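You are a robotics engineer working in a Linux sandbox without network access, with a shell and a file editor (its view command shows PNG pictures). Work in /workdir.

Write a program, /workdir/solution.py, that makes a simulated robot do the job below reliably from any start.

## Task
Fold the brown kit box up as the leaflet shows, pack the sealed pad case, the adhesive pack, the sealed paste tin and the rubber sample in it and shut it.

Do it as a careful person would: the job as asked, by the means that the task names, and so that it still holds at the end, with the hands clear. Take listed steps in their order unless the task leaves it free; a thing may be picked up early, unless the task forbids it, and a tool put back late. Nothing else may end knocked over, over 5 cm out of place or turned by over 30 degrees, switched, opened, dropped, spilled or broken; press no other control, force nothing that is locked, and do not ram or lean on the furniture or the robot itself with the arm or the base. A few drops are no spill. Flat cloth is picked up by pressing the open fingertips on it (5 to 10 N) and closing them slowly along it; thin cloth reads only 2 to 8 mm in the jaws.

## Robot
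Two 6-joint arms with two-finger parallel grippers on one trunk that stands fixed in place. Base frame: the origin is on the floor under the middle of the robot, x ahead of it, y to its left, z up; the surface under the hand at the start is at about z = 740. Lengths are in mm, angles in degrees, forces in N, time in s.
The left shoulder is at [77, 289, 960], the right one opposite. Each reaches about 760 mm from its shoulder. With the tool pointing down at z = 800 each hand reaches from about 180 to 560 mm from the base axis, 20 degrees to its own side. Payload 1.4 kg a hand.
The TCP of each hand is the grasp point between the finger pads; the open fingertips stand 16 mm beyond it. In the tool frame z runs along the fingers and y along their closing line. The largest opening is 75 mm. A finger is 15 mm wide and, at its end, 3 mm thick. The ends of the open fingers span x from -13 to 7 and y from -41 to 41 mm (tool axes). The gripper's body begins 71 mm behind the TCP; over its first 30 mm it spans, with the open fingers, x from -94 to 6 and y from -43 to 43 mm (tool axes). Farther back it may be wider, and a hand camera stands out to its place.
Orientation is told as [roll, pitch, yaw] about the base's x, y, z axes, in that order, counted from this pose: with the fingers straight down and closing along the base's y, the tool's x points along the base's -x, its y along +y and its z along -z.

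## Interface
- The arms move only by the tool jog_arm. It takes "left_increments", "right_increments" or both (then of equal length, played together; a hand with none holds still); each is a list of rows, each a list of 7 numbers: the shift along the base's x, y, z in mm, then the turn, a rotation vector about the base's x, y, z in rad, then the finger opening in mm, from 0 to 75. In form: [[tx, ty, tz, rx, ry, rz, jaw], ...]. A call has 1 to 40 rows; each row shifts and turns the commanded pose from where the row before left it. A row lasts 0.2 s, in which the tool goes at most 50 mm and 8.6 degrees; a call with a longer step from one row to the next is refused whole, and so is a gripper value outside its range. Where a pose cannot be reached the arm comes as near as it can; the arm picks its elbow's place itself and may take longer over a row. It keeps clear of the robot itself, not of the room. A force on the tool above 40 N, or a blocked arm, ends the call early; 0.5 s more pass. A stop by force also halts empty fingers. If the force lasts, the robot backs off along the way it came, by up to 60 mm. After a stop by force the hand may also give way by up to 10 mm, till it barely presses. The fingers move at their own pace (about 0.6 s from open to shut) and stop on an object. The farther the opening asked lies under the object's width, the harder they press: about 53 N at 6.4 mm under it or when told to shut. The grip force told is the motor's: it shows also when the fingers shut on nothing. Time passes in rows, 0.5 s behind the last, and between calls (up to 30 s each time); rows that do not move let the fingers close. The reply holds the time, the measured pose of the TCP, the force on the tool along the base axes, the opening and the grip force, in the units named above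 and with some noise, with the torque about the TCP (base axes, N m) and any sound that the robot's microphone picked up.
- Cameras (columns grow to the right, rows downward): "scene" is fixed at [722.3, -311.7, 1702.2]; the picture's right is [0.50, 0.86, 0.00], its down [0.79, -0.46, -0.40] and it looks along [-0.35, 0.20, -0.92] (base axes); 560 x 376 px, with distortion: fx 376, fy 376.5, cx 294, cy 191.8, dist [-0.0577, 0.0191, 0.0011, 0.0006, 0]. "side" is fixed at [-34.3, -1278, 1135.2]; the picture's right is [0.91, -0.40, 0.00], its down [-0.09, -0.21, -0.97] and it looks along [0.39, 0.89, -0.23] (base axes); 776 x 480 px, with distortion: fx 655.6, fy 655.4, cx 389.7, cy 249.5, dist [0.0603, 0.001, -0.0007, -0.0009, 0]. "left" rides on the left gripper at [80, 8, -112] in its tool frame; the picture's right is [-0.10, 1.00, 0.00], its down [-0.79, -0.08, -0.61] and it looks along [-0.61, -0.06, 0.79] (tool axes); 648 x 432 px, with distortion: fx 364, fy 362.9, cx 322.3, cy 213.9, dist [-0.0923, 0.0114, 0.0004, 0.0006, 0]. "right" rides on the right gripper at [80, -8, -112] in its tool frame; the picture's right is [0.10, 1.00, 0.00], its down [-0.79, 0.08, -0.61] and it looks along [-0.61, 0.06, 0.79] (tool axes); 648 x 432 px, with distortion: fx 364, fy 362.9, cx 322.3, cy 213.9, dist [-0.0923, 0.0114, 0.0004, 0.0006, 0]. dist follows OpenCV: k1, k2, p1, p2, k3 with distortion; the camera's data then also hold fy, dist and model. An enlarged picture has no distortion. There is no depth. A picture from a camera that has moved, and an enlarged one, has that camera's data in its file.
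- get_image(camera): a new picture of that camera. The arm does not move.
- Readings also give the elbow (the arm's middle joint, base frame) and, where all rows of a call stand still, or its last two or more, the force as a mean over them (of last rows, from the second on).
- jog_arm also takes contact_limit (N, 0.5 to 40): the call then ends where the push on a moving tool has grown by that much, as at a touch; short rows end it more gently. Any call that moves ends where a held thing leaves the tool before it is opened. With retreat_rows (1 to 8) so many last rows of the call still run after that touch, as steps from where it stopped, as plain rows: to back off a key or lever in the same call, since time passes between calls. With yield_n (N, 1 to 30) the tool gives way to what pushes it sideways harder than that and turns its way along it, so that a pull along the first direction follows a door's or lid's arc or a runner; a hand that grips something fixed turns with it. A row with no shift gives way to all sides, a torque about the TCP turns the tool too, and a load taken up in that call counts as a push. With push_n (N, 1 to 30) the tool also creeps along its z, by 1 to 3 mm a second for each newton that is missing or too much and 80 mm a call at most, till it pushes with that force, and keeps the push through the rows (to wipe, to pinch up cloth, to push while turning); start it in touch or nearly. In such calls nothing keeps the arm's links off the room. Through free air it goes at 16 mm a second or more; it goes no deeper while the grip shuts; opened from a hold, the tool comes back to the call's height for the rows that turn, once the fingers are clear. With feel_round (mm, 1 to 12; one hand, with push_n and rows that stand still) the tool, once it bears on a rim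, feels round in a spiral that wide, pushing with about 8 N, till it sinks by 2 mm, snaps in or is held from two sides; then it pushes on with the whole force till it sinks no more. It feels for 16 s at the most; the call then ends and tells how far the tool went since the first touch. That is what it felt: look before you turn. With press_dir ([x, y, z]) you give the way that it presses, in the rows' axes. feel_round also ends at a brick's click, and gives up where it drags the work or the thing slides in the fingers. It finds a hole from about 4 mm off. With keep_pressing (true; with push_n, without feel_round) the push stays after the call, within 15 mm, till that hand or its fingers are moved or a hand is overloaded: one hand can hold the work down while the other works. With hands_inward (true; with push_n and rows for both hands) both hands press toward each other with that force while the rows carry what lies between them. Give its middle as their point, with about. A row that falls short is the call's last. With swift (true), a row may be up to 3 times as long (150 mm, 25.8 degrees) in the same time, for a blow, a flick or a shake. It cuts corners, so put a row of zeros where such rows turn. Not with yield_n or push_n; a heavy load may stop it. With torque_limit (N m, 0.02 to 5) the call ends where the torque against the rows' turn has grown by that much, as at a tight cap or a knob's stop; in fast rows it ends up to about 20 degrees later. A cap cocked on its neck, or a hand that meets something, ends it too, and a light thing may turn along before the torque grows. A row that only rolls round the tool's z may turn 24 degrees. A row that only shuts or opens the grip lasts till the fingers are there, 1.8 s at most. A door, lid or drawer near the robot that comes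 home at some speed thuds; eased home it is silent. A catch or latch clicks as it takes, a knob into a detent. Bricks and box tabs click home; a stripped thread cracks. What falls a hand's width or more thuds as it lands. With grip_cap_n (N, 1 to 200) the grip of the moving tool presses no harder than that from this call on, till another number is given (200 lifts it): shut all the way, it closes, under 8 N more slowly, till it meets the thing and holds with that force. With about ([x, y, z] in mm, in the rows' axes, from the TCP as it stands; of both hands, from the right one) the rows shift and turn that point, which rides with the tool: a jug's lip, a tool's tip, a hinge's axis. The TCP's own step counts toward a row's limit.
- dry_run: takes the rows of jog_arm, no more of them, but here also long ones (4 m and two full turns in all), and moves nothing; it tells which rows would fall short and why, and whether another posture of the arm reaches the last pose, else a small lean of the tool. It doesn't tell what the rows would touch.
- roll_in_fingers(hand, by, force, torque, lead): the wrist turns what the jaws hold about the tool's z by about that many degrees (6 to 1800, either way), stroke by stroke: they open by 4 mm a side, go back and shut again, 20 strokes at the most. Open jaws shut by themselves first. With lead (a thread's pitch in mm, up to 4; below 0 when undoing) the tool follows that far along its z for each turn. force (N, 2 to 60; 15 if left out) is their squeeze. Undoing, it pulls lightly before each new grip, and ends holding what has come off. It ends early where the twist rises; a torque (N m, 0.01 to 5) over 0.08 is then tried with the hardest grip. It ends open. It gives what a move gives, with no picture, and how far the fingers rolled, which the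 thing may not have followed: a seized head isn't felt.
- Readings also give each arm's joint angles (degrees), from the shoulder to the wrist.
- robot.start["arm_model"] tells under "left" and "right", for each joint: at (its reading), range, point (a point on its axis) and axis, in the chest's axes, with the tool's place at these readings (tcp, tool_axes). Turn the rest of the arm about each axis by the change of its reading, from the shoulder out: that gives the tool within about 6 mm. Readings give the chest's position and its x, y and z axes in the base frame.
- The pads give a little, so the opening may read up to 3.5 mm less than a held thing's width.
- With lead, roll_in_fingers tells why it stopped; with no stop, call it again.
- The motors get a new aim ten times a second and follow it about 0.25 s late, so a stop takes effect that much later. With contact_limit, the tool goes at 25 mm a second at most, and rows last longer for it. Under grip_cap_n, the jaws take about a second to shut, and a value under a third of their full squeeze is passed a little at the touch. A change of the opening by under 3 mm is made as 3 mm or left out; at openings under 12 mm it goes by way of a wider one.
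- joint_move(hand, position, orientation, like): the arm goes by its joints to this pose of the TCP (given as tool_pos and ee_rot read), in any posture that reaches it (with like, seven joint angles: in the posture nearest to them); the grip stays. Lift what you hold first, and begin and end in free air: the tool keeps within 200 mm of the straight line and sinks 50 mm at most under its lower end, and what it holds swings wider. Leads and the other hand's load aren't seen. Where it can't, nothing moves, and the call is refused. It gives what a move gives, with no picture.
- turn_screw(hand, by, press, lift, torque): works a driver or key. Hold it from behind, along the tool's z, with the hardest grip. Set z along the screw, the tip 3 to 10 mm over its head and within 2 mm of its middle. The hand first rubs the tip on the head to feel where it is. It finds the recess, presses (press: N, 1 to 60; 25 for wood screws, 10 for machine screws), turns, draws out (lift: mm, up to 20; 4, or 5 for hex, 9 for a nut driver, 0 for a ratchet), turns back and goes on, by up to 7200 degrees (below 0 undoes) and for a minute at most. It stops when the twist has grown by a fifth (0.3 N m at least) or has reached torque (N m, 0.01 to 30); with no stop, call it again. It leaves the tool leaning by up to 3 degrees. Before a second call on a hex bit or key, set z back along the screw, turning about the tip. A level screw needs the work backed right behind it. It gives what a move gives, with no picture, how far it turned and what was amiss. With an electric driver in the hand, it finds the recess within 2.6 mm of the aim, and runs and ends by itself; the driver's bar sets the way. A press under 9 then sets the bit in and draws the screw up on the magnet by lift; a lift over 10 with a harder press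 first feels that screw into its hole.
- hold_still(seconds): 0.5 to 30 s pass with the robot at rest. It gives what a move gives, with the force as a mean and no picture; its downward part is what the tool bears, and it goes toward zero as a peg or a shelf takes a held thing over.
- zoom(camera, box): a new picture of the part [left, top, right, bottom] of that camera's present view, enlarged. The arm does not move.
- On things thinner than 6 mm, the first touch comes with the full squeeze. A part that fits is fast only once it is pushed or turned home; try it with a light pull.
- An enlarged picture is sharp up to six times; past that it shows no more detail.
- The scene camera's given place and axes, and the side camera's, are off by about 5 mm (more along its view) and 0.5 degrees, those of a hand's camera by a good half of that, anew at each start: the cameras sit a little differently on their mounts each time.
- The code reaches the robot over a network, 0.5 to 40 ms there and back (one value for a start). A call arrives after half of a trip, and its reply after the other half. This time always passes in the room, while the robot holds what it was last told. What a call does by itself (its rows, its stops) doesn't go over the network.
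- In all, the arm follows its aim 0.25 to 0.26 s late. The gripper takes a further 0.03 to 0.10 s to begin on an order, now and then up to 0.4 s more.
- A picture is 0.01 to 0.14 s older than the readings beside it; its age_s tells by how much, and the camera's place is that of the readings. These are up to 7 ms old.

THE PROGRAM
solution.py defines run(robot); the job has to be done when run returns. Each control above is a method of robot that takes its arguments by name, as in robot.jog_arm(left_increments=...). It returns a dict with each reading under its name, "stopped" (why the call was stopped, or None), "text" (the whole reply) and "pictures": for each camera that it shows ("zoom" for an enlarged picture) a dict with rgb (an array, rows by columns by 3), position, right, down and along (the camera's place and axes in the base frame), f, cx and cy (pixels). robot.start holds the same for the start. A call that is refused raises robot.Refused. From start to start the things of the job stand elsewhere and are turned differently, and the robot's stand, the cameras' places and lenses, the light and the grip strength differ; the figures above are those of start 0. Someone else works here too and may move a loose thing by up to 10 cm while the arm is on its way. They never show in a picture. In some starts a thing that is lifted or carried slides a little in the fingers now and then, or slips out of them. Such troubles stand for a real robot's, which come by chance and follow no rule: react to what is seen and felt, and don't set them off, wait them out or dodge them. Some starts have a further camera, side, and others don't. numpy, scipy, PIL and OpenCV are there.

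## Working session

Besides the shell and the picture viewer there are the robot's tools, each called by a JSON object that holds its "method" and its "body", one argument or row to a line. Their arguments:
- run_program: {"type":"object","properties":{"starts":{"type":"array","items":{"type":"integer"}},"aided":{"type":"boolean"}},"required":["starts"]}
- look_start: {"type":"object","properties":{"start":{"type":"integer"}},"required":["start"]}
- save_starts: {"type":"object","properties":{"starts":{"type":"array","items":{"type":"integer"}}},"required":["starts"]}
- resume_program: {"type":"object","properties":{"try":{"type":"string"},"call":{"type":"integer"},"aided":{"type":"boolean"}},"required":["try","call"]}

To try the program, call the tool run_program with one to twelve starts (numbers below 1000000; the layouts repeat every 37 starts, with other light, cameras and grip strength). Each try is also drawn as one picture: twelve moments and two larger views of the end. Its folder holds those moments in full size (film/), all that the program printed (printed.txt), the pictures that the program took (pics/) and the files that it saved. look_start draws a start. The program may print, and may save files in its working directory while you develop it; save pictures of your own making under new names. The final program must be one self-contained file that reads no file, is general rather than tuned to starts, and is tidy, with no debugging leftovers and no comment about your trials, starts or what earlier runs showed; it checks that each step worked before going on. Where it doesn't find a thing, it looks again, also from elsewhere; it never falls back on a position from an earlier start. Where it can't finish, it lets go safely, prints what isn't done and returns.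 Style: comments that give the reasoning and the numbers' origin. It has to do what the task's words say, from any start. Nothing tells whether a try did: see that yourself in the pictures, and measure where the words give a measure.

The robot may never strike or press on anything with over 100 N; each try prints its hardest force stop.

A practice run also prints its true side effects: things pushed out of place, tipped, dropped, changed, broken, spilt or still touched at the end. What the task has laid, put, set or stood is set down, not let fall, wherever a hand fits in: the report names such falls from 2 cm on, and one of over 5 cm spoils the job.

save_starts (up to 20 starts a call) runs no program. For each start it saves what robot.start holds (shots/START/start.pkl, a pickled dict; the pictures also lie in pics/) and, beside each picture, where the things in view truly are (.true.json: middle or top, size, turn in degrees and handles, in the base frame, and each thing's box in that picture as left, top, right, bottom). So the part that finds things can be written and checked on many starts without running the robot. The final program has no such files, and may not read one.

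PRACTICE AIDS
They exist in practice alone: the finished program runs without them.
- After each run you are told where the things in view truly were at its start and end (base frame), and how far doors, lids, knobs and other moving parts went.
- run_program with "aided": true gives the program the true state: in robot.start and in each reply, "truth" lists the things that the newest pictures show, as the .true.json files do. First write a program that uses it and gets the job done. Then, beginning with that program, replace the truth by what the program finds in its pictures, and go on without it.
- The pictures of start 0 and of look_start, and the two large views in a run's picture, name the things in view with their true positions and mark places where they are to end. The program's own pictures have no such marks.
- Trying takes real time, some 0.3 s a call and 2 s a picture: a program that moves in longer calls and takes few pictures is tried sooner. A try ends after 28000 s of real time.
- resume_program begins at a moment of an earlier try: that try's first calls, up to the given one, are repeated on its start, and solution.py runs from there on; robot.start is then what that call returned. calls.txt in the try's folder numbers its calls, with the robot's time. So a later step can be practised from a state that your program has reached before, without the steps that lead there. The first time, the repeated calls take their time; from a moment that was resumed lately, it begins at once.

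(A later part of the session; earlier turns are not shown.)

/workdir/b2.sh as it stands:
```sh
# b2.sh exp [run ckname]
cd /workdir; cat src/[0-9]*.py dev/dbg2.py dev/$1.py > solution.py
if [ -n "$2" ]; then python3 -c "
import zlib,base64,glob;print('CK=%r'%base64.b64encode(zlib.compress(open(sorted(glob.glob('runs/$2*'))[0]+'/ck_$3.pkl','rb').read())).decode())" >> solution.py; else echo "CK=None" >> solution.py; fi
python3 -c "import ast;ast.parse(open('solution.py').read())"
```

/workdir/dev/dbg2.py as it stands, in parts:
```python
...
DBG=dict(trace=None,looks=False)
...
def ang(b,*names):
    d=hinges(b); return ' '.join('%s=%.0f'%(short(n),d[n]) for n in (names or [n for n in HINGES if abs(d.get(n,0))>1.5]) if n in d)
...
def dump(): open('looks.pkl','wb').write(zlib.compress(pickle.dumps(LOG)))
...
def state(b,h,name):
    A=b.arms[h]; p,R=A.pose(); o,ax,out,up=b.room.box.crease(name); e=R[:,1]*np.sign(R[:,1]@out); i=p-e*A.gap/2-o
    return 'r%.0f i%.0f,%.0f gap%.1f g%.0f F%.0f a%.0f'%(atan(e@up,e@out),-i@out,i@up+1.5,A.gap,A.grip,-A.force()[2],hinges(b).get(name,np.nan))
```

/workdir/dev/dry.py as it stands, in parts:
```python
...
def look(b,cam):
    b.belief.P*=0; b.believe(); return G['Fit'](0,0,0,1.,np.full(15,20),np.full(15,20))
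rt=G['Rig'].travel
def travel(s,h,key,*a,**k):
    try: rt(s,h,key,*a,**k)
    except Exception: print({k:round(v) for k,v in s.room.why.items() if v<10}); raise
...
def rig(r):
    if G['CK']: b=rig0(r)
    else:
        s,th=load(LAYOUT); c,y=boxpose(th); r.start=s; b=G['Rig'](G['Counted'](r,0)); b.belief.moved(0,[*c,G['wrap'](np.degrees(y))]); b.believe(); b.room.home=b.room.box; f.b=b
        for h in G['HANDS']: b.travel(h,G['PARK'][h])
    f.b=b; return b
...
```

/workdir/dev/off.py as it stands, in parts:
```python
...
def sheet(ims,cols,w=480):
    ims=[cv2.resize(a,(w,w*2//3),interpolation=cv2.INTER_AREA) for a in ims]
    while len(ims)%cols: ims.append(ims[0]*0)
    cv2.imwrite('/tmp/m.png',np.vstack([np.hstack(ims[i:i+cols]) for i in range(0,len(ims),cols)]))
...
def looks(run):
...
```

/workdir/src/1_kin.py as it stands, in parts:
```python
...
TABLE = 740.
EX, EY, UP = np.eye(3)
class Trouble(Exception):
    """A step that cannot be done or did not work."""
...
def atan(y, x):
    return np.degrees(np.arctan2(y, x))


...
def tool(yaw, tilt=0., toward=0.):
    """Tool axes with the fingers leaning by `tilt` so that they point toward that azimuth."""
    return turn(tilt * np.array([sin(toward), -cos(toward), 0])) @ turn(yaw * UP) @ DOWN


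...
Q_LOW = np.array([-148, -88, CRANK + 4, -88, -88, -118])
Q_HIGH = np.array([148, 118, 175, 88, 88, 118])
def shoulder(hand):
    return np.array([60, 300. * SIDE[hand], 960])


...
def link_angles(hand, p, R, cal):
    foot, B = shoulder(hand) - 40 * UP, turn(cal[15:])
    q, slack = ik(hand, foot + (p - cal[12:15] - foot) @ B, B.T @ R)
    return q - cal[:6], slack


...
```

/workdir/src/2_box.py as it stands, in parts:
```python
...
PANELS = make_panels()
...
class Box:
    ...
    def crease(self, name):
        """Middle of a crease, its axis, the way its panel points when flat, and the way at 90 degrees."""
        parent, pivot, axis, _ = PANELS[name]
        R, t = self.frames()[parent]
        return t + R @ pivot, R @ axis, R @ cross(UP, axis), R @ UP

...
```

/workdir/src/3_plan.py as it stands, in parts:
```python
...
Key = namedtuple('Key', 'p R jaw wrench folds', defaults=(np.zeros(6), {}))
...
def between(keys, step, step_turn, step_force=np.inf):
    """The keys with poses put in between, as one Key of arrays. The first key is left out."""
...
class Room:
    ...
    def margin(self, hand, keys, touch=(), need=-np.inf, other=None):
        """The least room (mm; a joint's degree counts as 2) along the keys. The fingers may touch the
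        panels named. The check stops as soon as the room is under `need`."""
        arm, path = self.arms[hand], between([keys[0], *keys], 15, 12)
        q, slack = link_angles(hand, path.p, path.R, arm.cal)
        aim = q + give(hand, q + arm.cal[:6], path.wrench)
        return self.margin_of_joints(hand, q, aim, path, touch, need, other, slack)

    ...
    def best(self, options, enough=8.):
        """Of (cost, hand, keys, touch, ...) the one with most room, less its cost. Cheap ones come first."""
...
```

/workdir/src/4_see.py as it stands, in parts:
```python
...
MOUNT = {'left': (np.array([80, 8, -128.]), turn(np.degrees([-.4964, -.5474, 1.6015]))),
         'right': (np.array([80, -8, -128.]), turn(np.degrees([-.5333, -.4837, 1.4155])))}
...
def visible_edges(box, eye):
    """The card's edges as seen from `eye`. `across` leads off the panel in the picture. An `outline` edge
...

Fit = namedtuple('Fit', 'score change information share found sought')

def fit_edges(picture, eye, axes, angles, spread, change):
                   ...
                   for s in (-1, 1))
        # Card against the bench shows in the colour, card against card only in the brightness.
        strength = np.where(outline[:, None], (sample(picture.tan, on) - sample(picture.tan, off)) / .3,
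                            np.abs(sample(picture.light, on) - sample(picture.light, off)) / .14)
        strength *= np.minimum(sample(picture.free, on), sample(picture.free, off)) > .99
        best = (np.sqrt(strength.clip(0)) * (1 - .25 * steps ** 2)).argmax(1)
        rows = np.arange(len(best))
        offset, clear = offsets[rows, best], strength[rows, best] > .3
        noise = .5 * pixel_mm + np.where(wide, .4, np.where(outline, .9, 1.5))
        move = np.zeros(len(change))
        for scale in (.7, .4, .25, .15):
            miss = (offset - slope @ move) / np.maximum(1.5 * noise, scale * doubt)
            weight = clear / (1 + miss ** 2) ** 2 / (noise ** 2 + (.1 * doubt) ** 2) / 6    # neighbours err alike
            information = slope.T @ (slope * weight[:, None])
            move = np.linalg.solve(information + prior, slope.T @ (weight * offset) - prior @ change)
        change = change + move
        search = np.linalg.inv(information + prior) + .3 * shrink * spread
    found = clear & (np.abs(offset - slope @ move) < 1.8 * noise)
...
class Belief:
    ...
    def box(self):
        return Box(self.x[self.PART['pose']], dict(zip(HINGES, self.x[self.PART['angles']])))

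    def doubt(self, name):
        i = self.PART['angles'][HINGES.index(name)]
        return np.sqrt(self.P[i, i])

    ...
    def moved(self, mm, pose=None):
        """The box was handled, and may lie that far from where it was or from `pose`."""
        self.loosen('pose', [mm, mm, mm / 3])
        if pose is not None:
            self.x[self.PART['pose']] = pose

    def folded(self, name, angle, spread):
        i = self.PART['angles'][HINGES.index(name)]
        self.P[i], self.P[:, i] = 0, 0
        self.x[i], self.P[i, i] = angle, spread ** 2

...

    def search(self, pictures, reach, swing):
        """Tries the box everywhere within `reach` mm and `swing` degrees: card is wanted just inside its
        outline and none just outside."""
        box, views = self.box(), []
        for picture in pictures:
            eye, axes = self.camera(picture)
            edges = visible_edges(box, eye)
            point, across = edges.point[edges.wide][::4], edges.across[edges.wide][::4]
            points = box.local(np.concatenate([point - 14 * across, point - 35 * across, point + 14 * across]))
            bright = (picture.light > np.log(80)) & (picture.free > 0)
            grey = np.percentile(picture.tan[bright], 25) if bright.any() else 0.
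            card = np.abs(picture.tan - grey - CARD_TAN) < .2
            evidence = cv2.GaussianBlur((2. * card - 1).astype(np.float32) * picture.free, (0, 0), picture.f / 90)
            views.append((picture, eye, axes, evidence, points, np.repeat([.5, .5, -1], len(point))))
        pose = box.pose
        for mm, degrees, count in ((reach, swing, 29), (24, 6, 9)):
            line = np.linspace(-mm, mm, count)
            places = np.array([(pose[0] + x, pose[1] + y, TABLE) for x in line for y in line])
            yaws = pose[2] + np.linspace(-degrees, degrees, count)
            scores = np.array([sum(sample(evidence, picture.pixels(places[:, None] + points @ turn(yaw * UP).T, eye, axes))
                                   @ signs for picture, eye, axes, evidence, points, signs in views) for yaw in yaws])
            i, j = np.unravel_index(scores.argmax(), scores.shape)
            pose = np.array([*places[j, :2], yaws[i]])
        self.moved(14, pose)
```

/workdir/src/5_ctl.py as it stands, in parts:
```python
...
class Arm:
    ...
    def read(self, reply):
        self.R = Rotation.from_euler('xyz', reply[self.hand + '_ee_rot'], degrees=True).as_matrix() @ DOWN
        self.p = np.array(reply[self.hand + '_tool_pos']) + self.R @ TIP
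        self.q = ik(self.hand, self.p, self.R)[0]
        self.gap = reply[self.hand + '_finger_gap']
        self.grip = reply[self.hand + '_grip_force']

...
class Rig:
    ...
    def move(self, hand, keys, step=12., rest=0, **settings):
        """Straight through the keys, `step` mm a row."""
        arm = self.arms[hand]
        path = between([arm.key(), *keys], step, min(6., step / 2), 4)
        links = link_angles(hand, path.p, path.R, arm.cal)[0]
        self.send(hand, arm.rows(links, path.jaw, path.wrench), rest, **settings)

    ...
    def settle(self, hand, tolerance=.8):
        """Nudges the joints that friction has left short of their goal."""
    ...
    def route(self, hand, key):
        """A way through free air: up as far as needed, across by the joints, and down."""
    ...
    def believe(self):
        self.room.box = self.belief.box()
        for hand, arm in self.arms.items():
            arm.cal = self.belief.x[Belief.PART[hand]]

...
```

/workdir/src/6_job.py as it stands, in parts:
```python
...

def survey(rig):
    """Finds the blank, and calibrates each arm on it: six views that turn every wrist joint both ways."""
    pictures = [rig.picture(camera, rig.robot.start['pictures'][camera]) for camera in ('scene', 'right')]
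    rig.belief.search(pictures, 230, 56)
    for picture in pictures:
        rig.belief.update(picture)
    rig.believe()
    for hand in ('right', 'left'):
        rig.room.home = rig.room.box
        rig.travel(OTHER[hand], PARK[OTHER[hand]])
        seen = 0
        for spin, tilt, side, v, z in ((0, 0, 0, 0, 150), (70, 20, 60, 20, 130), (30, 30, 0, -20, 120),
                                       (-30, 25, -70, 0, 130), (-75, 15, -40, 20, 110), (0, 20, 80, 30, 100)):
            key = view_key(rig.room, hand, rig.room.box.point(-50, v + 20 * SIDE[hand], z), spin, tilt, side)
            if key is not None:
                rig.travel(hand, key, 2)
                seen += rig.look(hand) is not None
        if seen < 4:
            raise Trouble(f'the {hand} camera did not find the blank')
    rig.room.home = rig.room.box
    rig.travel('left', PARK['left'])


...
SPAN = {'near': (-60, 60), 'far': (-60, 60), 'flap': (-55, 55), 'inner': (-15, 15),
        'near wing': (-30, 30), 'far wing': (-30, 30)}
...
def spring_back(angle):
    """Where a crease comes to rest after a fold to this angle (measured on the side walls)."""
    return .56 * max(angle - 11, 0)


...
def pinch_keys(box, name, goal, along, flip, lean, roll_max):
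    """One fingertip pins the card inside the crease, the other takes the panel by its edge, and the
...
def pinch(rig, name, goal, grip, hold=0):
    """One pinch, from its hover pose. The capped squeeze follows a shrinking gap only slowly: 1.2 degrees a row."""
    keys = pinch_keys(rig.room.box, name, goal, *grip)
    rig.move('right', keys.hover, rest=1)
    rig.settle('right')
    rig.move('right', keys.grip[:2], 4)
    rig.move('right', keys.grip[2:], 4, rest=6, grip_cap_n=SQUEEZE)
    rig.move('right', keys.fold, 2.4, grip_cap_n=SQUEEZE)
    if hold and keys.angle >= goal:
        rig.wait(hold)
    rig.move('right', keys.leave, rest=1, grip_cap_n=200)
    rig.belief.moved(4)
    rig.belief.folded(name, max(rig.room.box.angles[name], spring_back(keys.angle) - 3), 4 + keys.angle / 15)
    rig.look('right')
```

View /tmp/m.png

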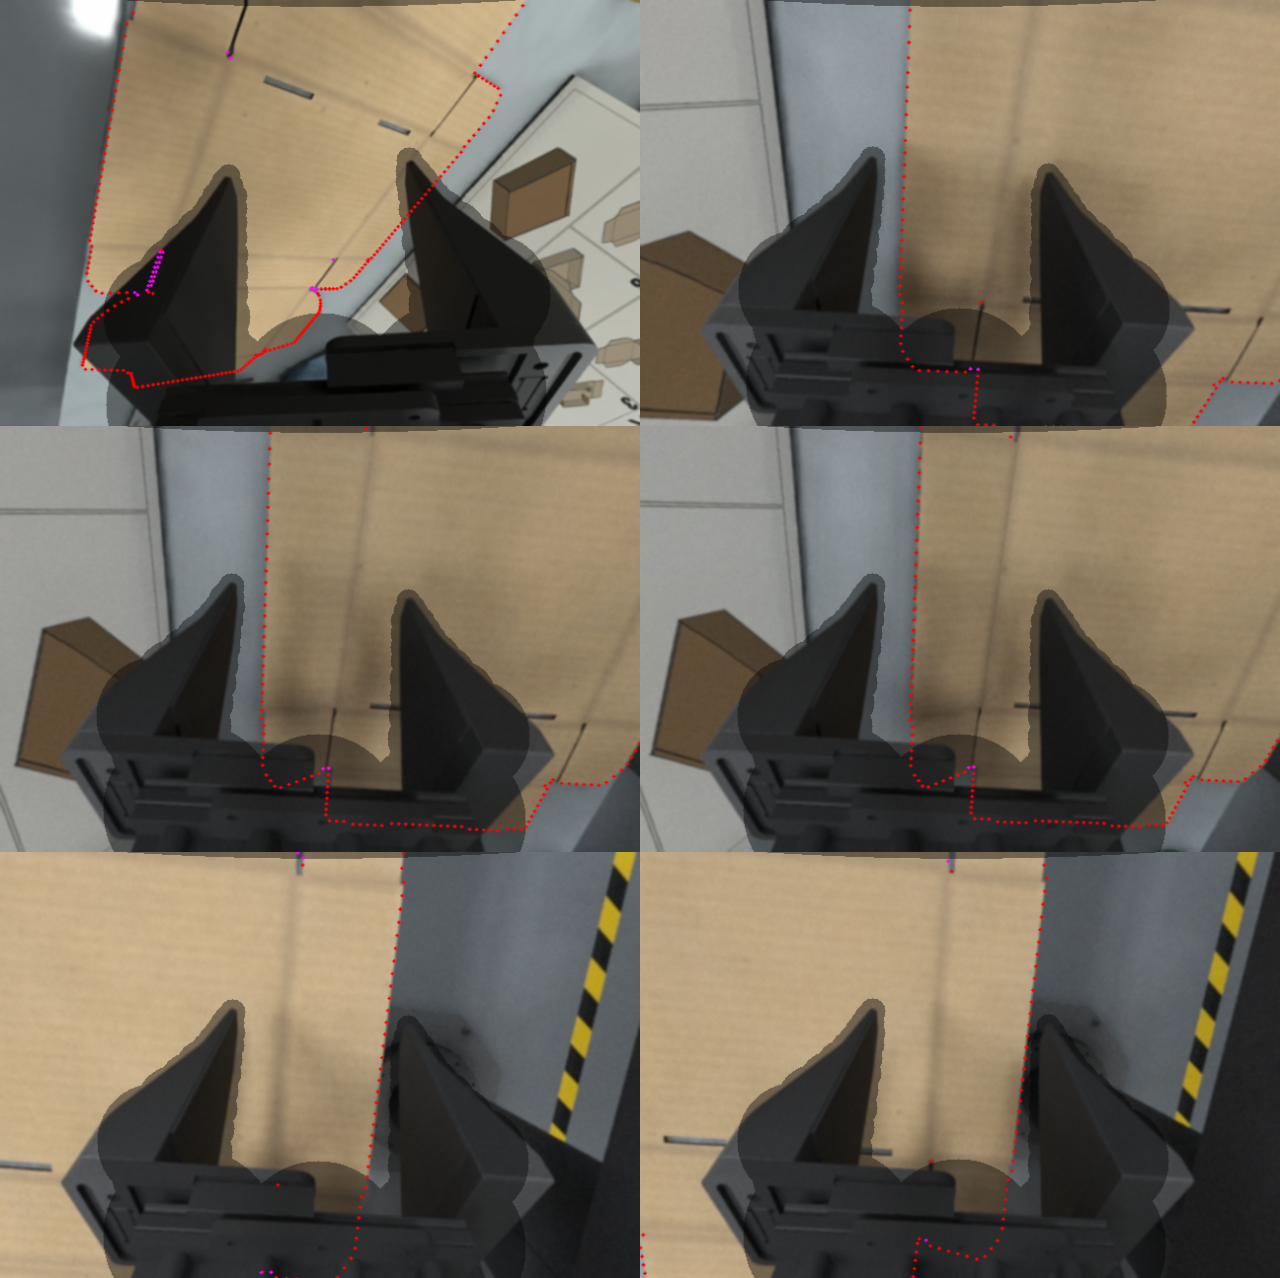

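```bash
cd /workdir
python3 - <<'EOF'
s=open('/workdir/src/4_see.py').read()
s=s.replace('''        noise = .5 * pixel_mm + np.where(wide, .4, np.where(outline, .9, 1.5))
''','''        noise = edge_noise(pixel_mm, wide, outline)
''')
s=s.replace('''Fit = namedtuple(''','''def edge_noise(pixel_mm, wide, outline):
    """Where card lies behind card, either side of the 3 mm cut face may be taken for the edge."""
    return .5 * pixel_mm + np.where(wide, .4, np.where(outline, .9, 1.5))


Fit = namedtuple(''')
s=s.replace('''    def search(self, pictures''','''    def doubt_after(self, hand, key):
        """How unsure (mm and degrees) the box's place and creases would still be after a look from there."""
        eye, axes = key.p + key.R @ MOUNT[hand][0], key.R @ MOUNT[hand][1]
        edges = visible_edges(self.box(), eye)
        x, y, z = ((edges.point - eye) @ axes).T
        x, y = np.abs(x) / np.maximum(z, 1), y / np.maximum(z, 1)
        # The open fingers fill the lower part of the picture, but for a strip between them.
        free = (x < .85) & (y > -.55) & ((y < -.17 + .7 * np.maximum(x - .35, 0)) | ((x < .17) & (y < .2)))
        if (free & edges.wide).sum() < 35:
            return np.inf
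        weight = free * np.where(edges.wide, 1, .3) / edge_noise(z / 340, edges.wide, edges.outline) ** 2 / 6
        place, _, yaw = np.diag(self.P)[self.PART['pose']]
        prior = np.r_[place + 4, place + 4, 4, .1, .1, yaw + .1, np.diag(self.P)[self.PART['angles']] + .04]
        after = np.diag(np.linalg.inv(np.diag(1 / prior) + edges.slope.T @ (edges.slope * weight[:, None])))
        return np.sqrt(after[:2].sum() / 2 + after[6:].sum())

    def search(self, pictures''')
open('/workdir/src/4_see.py','w').write(s)
s=open('/workdir/src/6_job.py').read()
s=s.replace('''def survey(rig):''','''def inspect(rig, hand, *names, sure=2.):
    """Looks from where most is learnt, until these creases are known to `sure` degrees."""
    room, belief, arm = rig.room, rig.belief, rig.arms[hand]
    rig.believe()
    for _ in range(4):
        middle = np.mean([room.box.crease(name)[0] for name in names] or [room.box.origin], 0) * [1, 1, 0] + TABLE * UP
        views = []
        for dx, dy, z, spin, tilt, side in belief.random.uniform([-120, -120, 75, -100, 0, 0], [80, 120, 190, 100, 40, 360], (90, 6)):
            p = middle + [dx, dy, z]
            key = Key(p, tool(atan(*(p - shoulder(hand))[1::-1]) + spin, tilt, side), 75)
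            q, slack = link_angles(hand, key.p, key.R, arm.cal)
            if slack > 15 and (q > Q_LOW + 8).all() and (q < Q_HIGH - 8).all():
                views.append((belief.doubt_after(hand, key) + np.abs(q - arm.goal).max() / 120, key))
        for _, key in sorted(views, key=lambda view: view[0]):
            if room.margin(hand, [key], need=15) > 15 and rig.route(hand, key)[0] > 0:
                rig.travel(hand, key, 1)
                if rig.look(hand) and all(belief.doubt(name) < sure for name in names):
                    return
                break
        belief = rig.belief
    raise Trouble(f'cannot make out the box ({", ".join(names)})')


def survey(rig):''')
s=s.replace('''    rig.belief.folded(name, max(rig.room.box.angles[name], spring_back(keys.angle) - 3), 4 + keys.angle / 15)
    rig.look('right')
''','''    before, hoped = rig.room.box.angles[name], spring_back(keys.angle)
    rig.belief.folded(name, max(before, (before + 2 * hoped) / 3), 4 + abs(hoped - before) / 2)
    inspect(rig, 'right', name)
''')
s=s.replace("all(belief.doubt(name) < sure","all(rig.belief.doubt(name) < sure")
open('/workdir/src/6_job.py','w').write(s)
s=open('/workdir/dev/dry.py').read()
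s=s.replace("b.belief.P*=0; b.believe()","b.belief.P*=1e-6; b.believe()")
open('/workdir/dev/dry.py','w').write(s)
EOF
cat > dev/x8.py <<'EOF'
def fine(b,name,g,cap,rows,rest=0):
    b.travel('right',pinch_keys(b.room.box,name,140,*g).hover[0],1); b.look('right'); p0=b.room.box.pose
    k=pinch_keys(b.room.box,name,140,*g); A=b.arms['right']
    b.move('right',k.hover,rest=1); b.settle('right'); b.move('right',k.grip[:2],4); print(name,g,state(b,'right',name))
    b.move('right',k.grip[2:],4,rest=6,grip_cap_n=cap); print('  ',state(b,'right',name))
    path=between([A.key(),*k.fold],1.6,1.2); S=[]
    for i in range(rows-1,len(path.p),rows):
        b.move('right',[Key(path.p[j],path.R[j],0,path.wrench[j]) for j in range(i-rows+1,i+1)],9,rest=rest,grip_cap_n=cap)
        S.append(state(b,'right',name).replace('gap','')); 
        if A.gap<35: break
    print('  ','|'.join(S))
    b.move('right',k.leave,rest=1,grip_cap_n=200); b.belief.moved(4); b.belief.folded(name,b.room.box.angles[name]+8,10); inspect(b,'right',name)
    print('   set',ang(b),b.room.box.pose-p0,'t%.0f'%b.robot.t)
def run(robot):
    b=rig(robot); DBG['looks']=True
    for name,rows,cap in (('far',3,12),('far',3,12),('near wing',3,12),('far wing',6,12),('far wing',6,12)):
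        touch=(name,PANELS[name].parent,name+' front ear',name+' back ear')
        o,m=b.room.best([((30-r)/2+abs(a)/50,lambda g=(a,f,0,r):('right',sum(pinch_keys(b.room.box,name,140,*g)[:4],[]),touch,g)) for a in (0,*SPAN[name]) for f in (1,-1) for r in (30,24,18)])
        if o: fine(b,name,o[-1],cap,rows)
        else: print('no plan',name)
    dump()
EOF
sh b2.sh x8 039 cal; python3 dev/dry.py 16 | grep -v '^   r'
```

```text
far (0, -1, 0, 24) r-2 i17,4 gap75.0 g0 F18 a0
   set far=8 [0. 0. 0.] t19
far (0, -1, 0, 24) r-1 i17,4 gap75.0 g0 F16 a8
   set far=16 [0. 0. 0.] t38
near wing (0, -1, 0, 30) r-3 i26,4 gap75.0 g0 F17 a0
   set nw=8 far=16 [0. 0. 0.] t58
far wing (0, 1, 0, 30) r-2 i25,4 gap75.0 g0 F18 a0
   set nw=8 far=16 fw=8 [0. 0. 0.] t78
far wing (0, 1, 0, 30) r-1 i26,4 gap75.0 g0 F20 a8
   set nw=8 far=16 fw=16 [0. 0. 0.] t99
```

{"method": "resume_program", "body": {
  "try": "039_start16",
  "call": 27,
  "aided": true
}}

```text
start 16: the program ran to its end; ended at 187 s after 86 calls; force stops 0; side effects: none; picture: runs/040_start16/film.png
truly, at the start (base frame, mm): brown kit box middle [397.0, -194.0, 741.0], turned 180.0 degrees; sealed pad case middle [445.0, 61.0, 749.0], turned 17.0 degrees; brown kit box inside top [397.0, -196.0, 743.0], turned 180.0 degrees; adhesive pack middle [576.0, 88.0, 750.0], turned 80.0 degrees; sealed paste tin middle [350.0, 85.0, 749.0], turned 73.0 degrees; rubber sample middle [282.0, 67.0, 749.0], turned 94.0 degrees; brown kit box right side middle [279.0, -194.0, 741.0], turned to 0.0 degrees (shut 90.0, open 0.0); brown kit box back wall middle [396.0, -308.0, 741.0], turned to -0.0 degrees (shut 90.0, open 0.0); brown kit box right back ear middle [278.0, -306.0, 741.0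], turned to 0.0 degrees (shut 90.0, open 0.0); brown kit box front wall middle [397.0, -81.0, 741.0], turned to -0.0 degrees (shut 90.0, open 0.0); brown kit box right front ear middle [279.0, -81.0, 741.0], turned to -0.0 degrees (shut 90.0, open 0.0); brown kit box wall top middle [397.0, -51.0, 741.0], turned to -0.0 degrees (shut 90.0, open 0.0); brown kit box left side middle [515.0, -195.0, 741.0], turned to 0.0 degrees (shut 90.0, open 0.0); brown kit box inner wall middle [397.0, -22.0, 741.0], turned to -0.0 degrees (shut 90.0, open 0.0); brown kit box left back ear middle [514.0, -307.0, 741.0], turned to 0.0 degrees (shut 90.0, open 0.0); brown kit box left front ear middle [515.0, -82.0, 741.0], turned to -0.0 degrees (shut 90.0, open 0.0)
truly, at the end (base frame, mm): brown kit box middle [389.0, -194.0, 742.0], turned 178.0 degrees; sealed pad case middle [445.0, 61.0, 749.0], turned 17.0 degrees; brown kit box inside top [389.0, -196.0, 743.0], turned 178.0 degrees; adhesive pack middle [576.0, 88.0, 750.0], turned 80.0 degrees; sealed paste tin middle [350.0, 85.0, 749.0], turned 73.0 degrees; rubber sample middle [282.0, 67.0, 749.0], turned 94.0 degrees; brown kit box lid middle [381.0, -415.0, 741.0], turned to 0.0 degrees (shut 90.0, open 0.0); brown kit box back wall middle [385.0, -308.0, 742.0], turned to -0.0 degrees (shut 90.0, open 0.0); brown kit box right lid wing middle [273.0, -415.0, 745.0], turned to 10.8 degrees (shut 90.0, open 0.0); brown kit box left lid wing middle [488.0, -423.0, 745.0], turned to 9.3 degrees (shut 90.0, open 0.0); brown kit box lid flap middle [377.0, -519.0, 742.0], turned to 0.5 degrees (shut 90.0, open 0.0); brown kit box right back ear middle [267.0, -302.0, 742.0], turned to 0.2 degrees (shut 90.0, open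 0.0); brown kit box left back ear middle [502.0, -311.0, 744.0], turned to -0.0 degrees (shut 90.0, open 0.0); brown kit box right side middle [271.0, -190.0, 742.0], turned to 0.2 degrees (shut 90.0, open 0.0); brown kit box left side middle [507.0, -199.0, 744.0], turned to 5.5 degrees (shut 90.0, open 0.0); bored stopper middle [380.0, -618.0, 762.0], turned -90.0 degrees
truly, parts that move: brown kit box right side turns from 90 (shut) to 0 (open) degrees: 0 at the start, 0 to 0.2 on the way, 0.2 at the end; brown kit box back wall turns from 90 (shut) to 0 (open) degrees: -0 at the start, -0.1 to 0.1 on the way, -0 at the end; brown kit box right back ear turns from 90 (shut) to 0 (open) degrees: 0 at the start, 0 to 0.2 on the way, 0.2 at the end; brown kit box front wall turns from 90 (shut) to 0 (open) degrees: -0 at the start, -0 to 0.1 on the way, 0.1 at the end; brown kit box right front ear turns from 90 (shut) to 0 (open) degrees: -0 at the start, -0 to -0 on the way, 0 at the end; brown kit box wall top turns from 90 (shut) to 0 (open) degrees: -0 at the start, -0 to -0 on the way, 0 at the end; brown kit box left side turns from 90 (shut) to 0 (open) degrees: 0 at the start, 0 to 21.4 on the way, 5.5 at the end; brown kit box inner wall turns from 90 (shut) to 0 (open) degrees: -0 at the start, -0 to -0 on the way, 0 at the end
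   look 29 right 0.84 
far (0, -1, 0, 24) r-2 i18,0 gap74.6 g0 F18 a0
   r-2 i15,0 gap68.2 g15 F16 a0
   r1 i16,0 67.8 g14 F15 a4|r4 i16,1 67.8 g13 F15 a8|r7 i16,1 67.5 g12 F14 a12|r10 i16,1 67.2 g10 F14 a17|r13 i16,1 66.9 g7 F12 a21|r14 i10,1 23.4 g0 F13 a4
   look 45 right 1.00 
   set far=4 [ 1.3  1.4 -0.2] t76
   look 47 right 0.81 
far (0, -1, 0, 24) r-2 i16,-1 gap74.9 g0 F17 a4
   r-2 i14,-0 gap67.2 g13 F16 a5
   r1 i15,-0 66.9 g12 F14 a9|r4 i15,0 66.6 g11 F14 a13|r7 i15,0 66.2 g9 F13 a18|r10 i15,0 65.9 g6 F12 a21|r14 i6,0 49.6 g0 F11 a6|r16 i4,1 29.4 g0 F12 a6
   look 61 right 1.00 
   set far=6 [-3.4  2.   0.4] t100
   look 63 right 0.98 
near wing (0, -1, 0, 30) r-2 i22,2 gap74.9 g0 F16 a0
   r-1 i19,1 gap68.2 g10 F25 a1
   r2 i20,1 68.2 g9 F27 a6|r6 i20,1 67.8 g15 F25 a12|r8 i20,1 67.2 g14 F23 a16|r12 i21,1 66.9 g11 F22 a21|r14 i20,1 66.2 g7 F21 a26|r18 i18,1 63.0 g8 F19 a31|r20 i8,2 14.4 g0 F16 a11
   look 79 right 0.98 
   set nw=11 far=6 [-2.3 -3.1 -0.6] t132
   look 81 right 0.98 
far wing (0, 1, 0, 30) r-2 i25,0 gap74.6 g0 F17 a0
   r-2 i22,-0 gap67.2 g14 F15 a1
   r4 i23,0 66.6 g12 F14 a10|r10 i23,0 65.9 g8 F12 a20|r17 i19,1 55.0 g0 F11 a8|r21 i15,2 17.0 g0 F9 a8
   look 95 right 1.00 
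   look 97 right 1.00 
   set nw=11 far=6 fw=8 [ 0.2 -0.3  0.4] t161
   look 99 right 0.98 
far wing (0, 1, 0, 30) r-1 i25,-0 gap74.9 g0 F17 a8
   r-1 i23,0 gap66.2 g8 F15 a9
   r5 i23,1 64.3 g7 F13 a18|r12 i19,0 59.2 g7 F11 a27|r18 i9,1 41.0 g0 F10 a9|r22 i6,1 1.6 g0 F7 a9
   look 113 right 1.00 
   set nw=11 far=6 fw=9 [-3.4  0.7 -1.7] t187
```

```bash
cd /workdir; ls; wc -l src/* dev/*.py
```

```text
b2.sh
build.sh
dev
old
pics
runs
shots
solution.py
src
start0
   172 src/1_kin.py
    99 src/2_box.py
   141 src/3_plan.py
   268 src/4_see.py
   200 src/5_ctl.py
   162 src/6_job.py
    22 dev/cal1.py
    25 dev/cal2.py
    31 dev/cal3.py
    91 dev/ctl.py
    26 dev/dbg.py
    63 dev/dbg2.py
    32 dev/dry.py
    16 dev/e1.py
    20 dev/e10.py
    21 dev/e11.py
    24 dev/e12.py
    25 dev/e2.py
    28 dev/e3.py
     8 dev/e4.py
    22 dev/e5.py
    22 dev/e6.py
    19 dev/e7.py
    18 dev/e8.py
    23 dev/e9.py
    71 dev/est.py
    14 dev/g1.py
    32 dev/g2.py
    25 dev/g3.py
    12 dev/g4.py
    14 dev/kin.py
    49 dev/lib0.py
    11 dev/mont.py
    37 dev/off.py
    14 dev/ortho.py
    11 dev/tl.py
    96 dev/vis.py
    22 dev/x1.py
    16 dev/x2.py
    17 dev/x3.py
    19 dev/x4.py
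    20 dev/x5.py
    18 dev/x6.py
    20 dev/x7.py
    21 dev/x8.py
  2117 total
```

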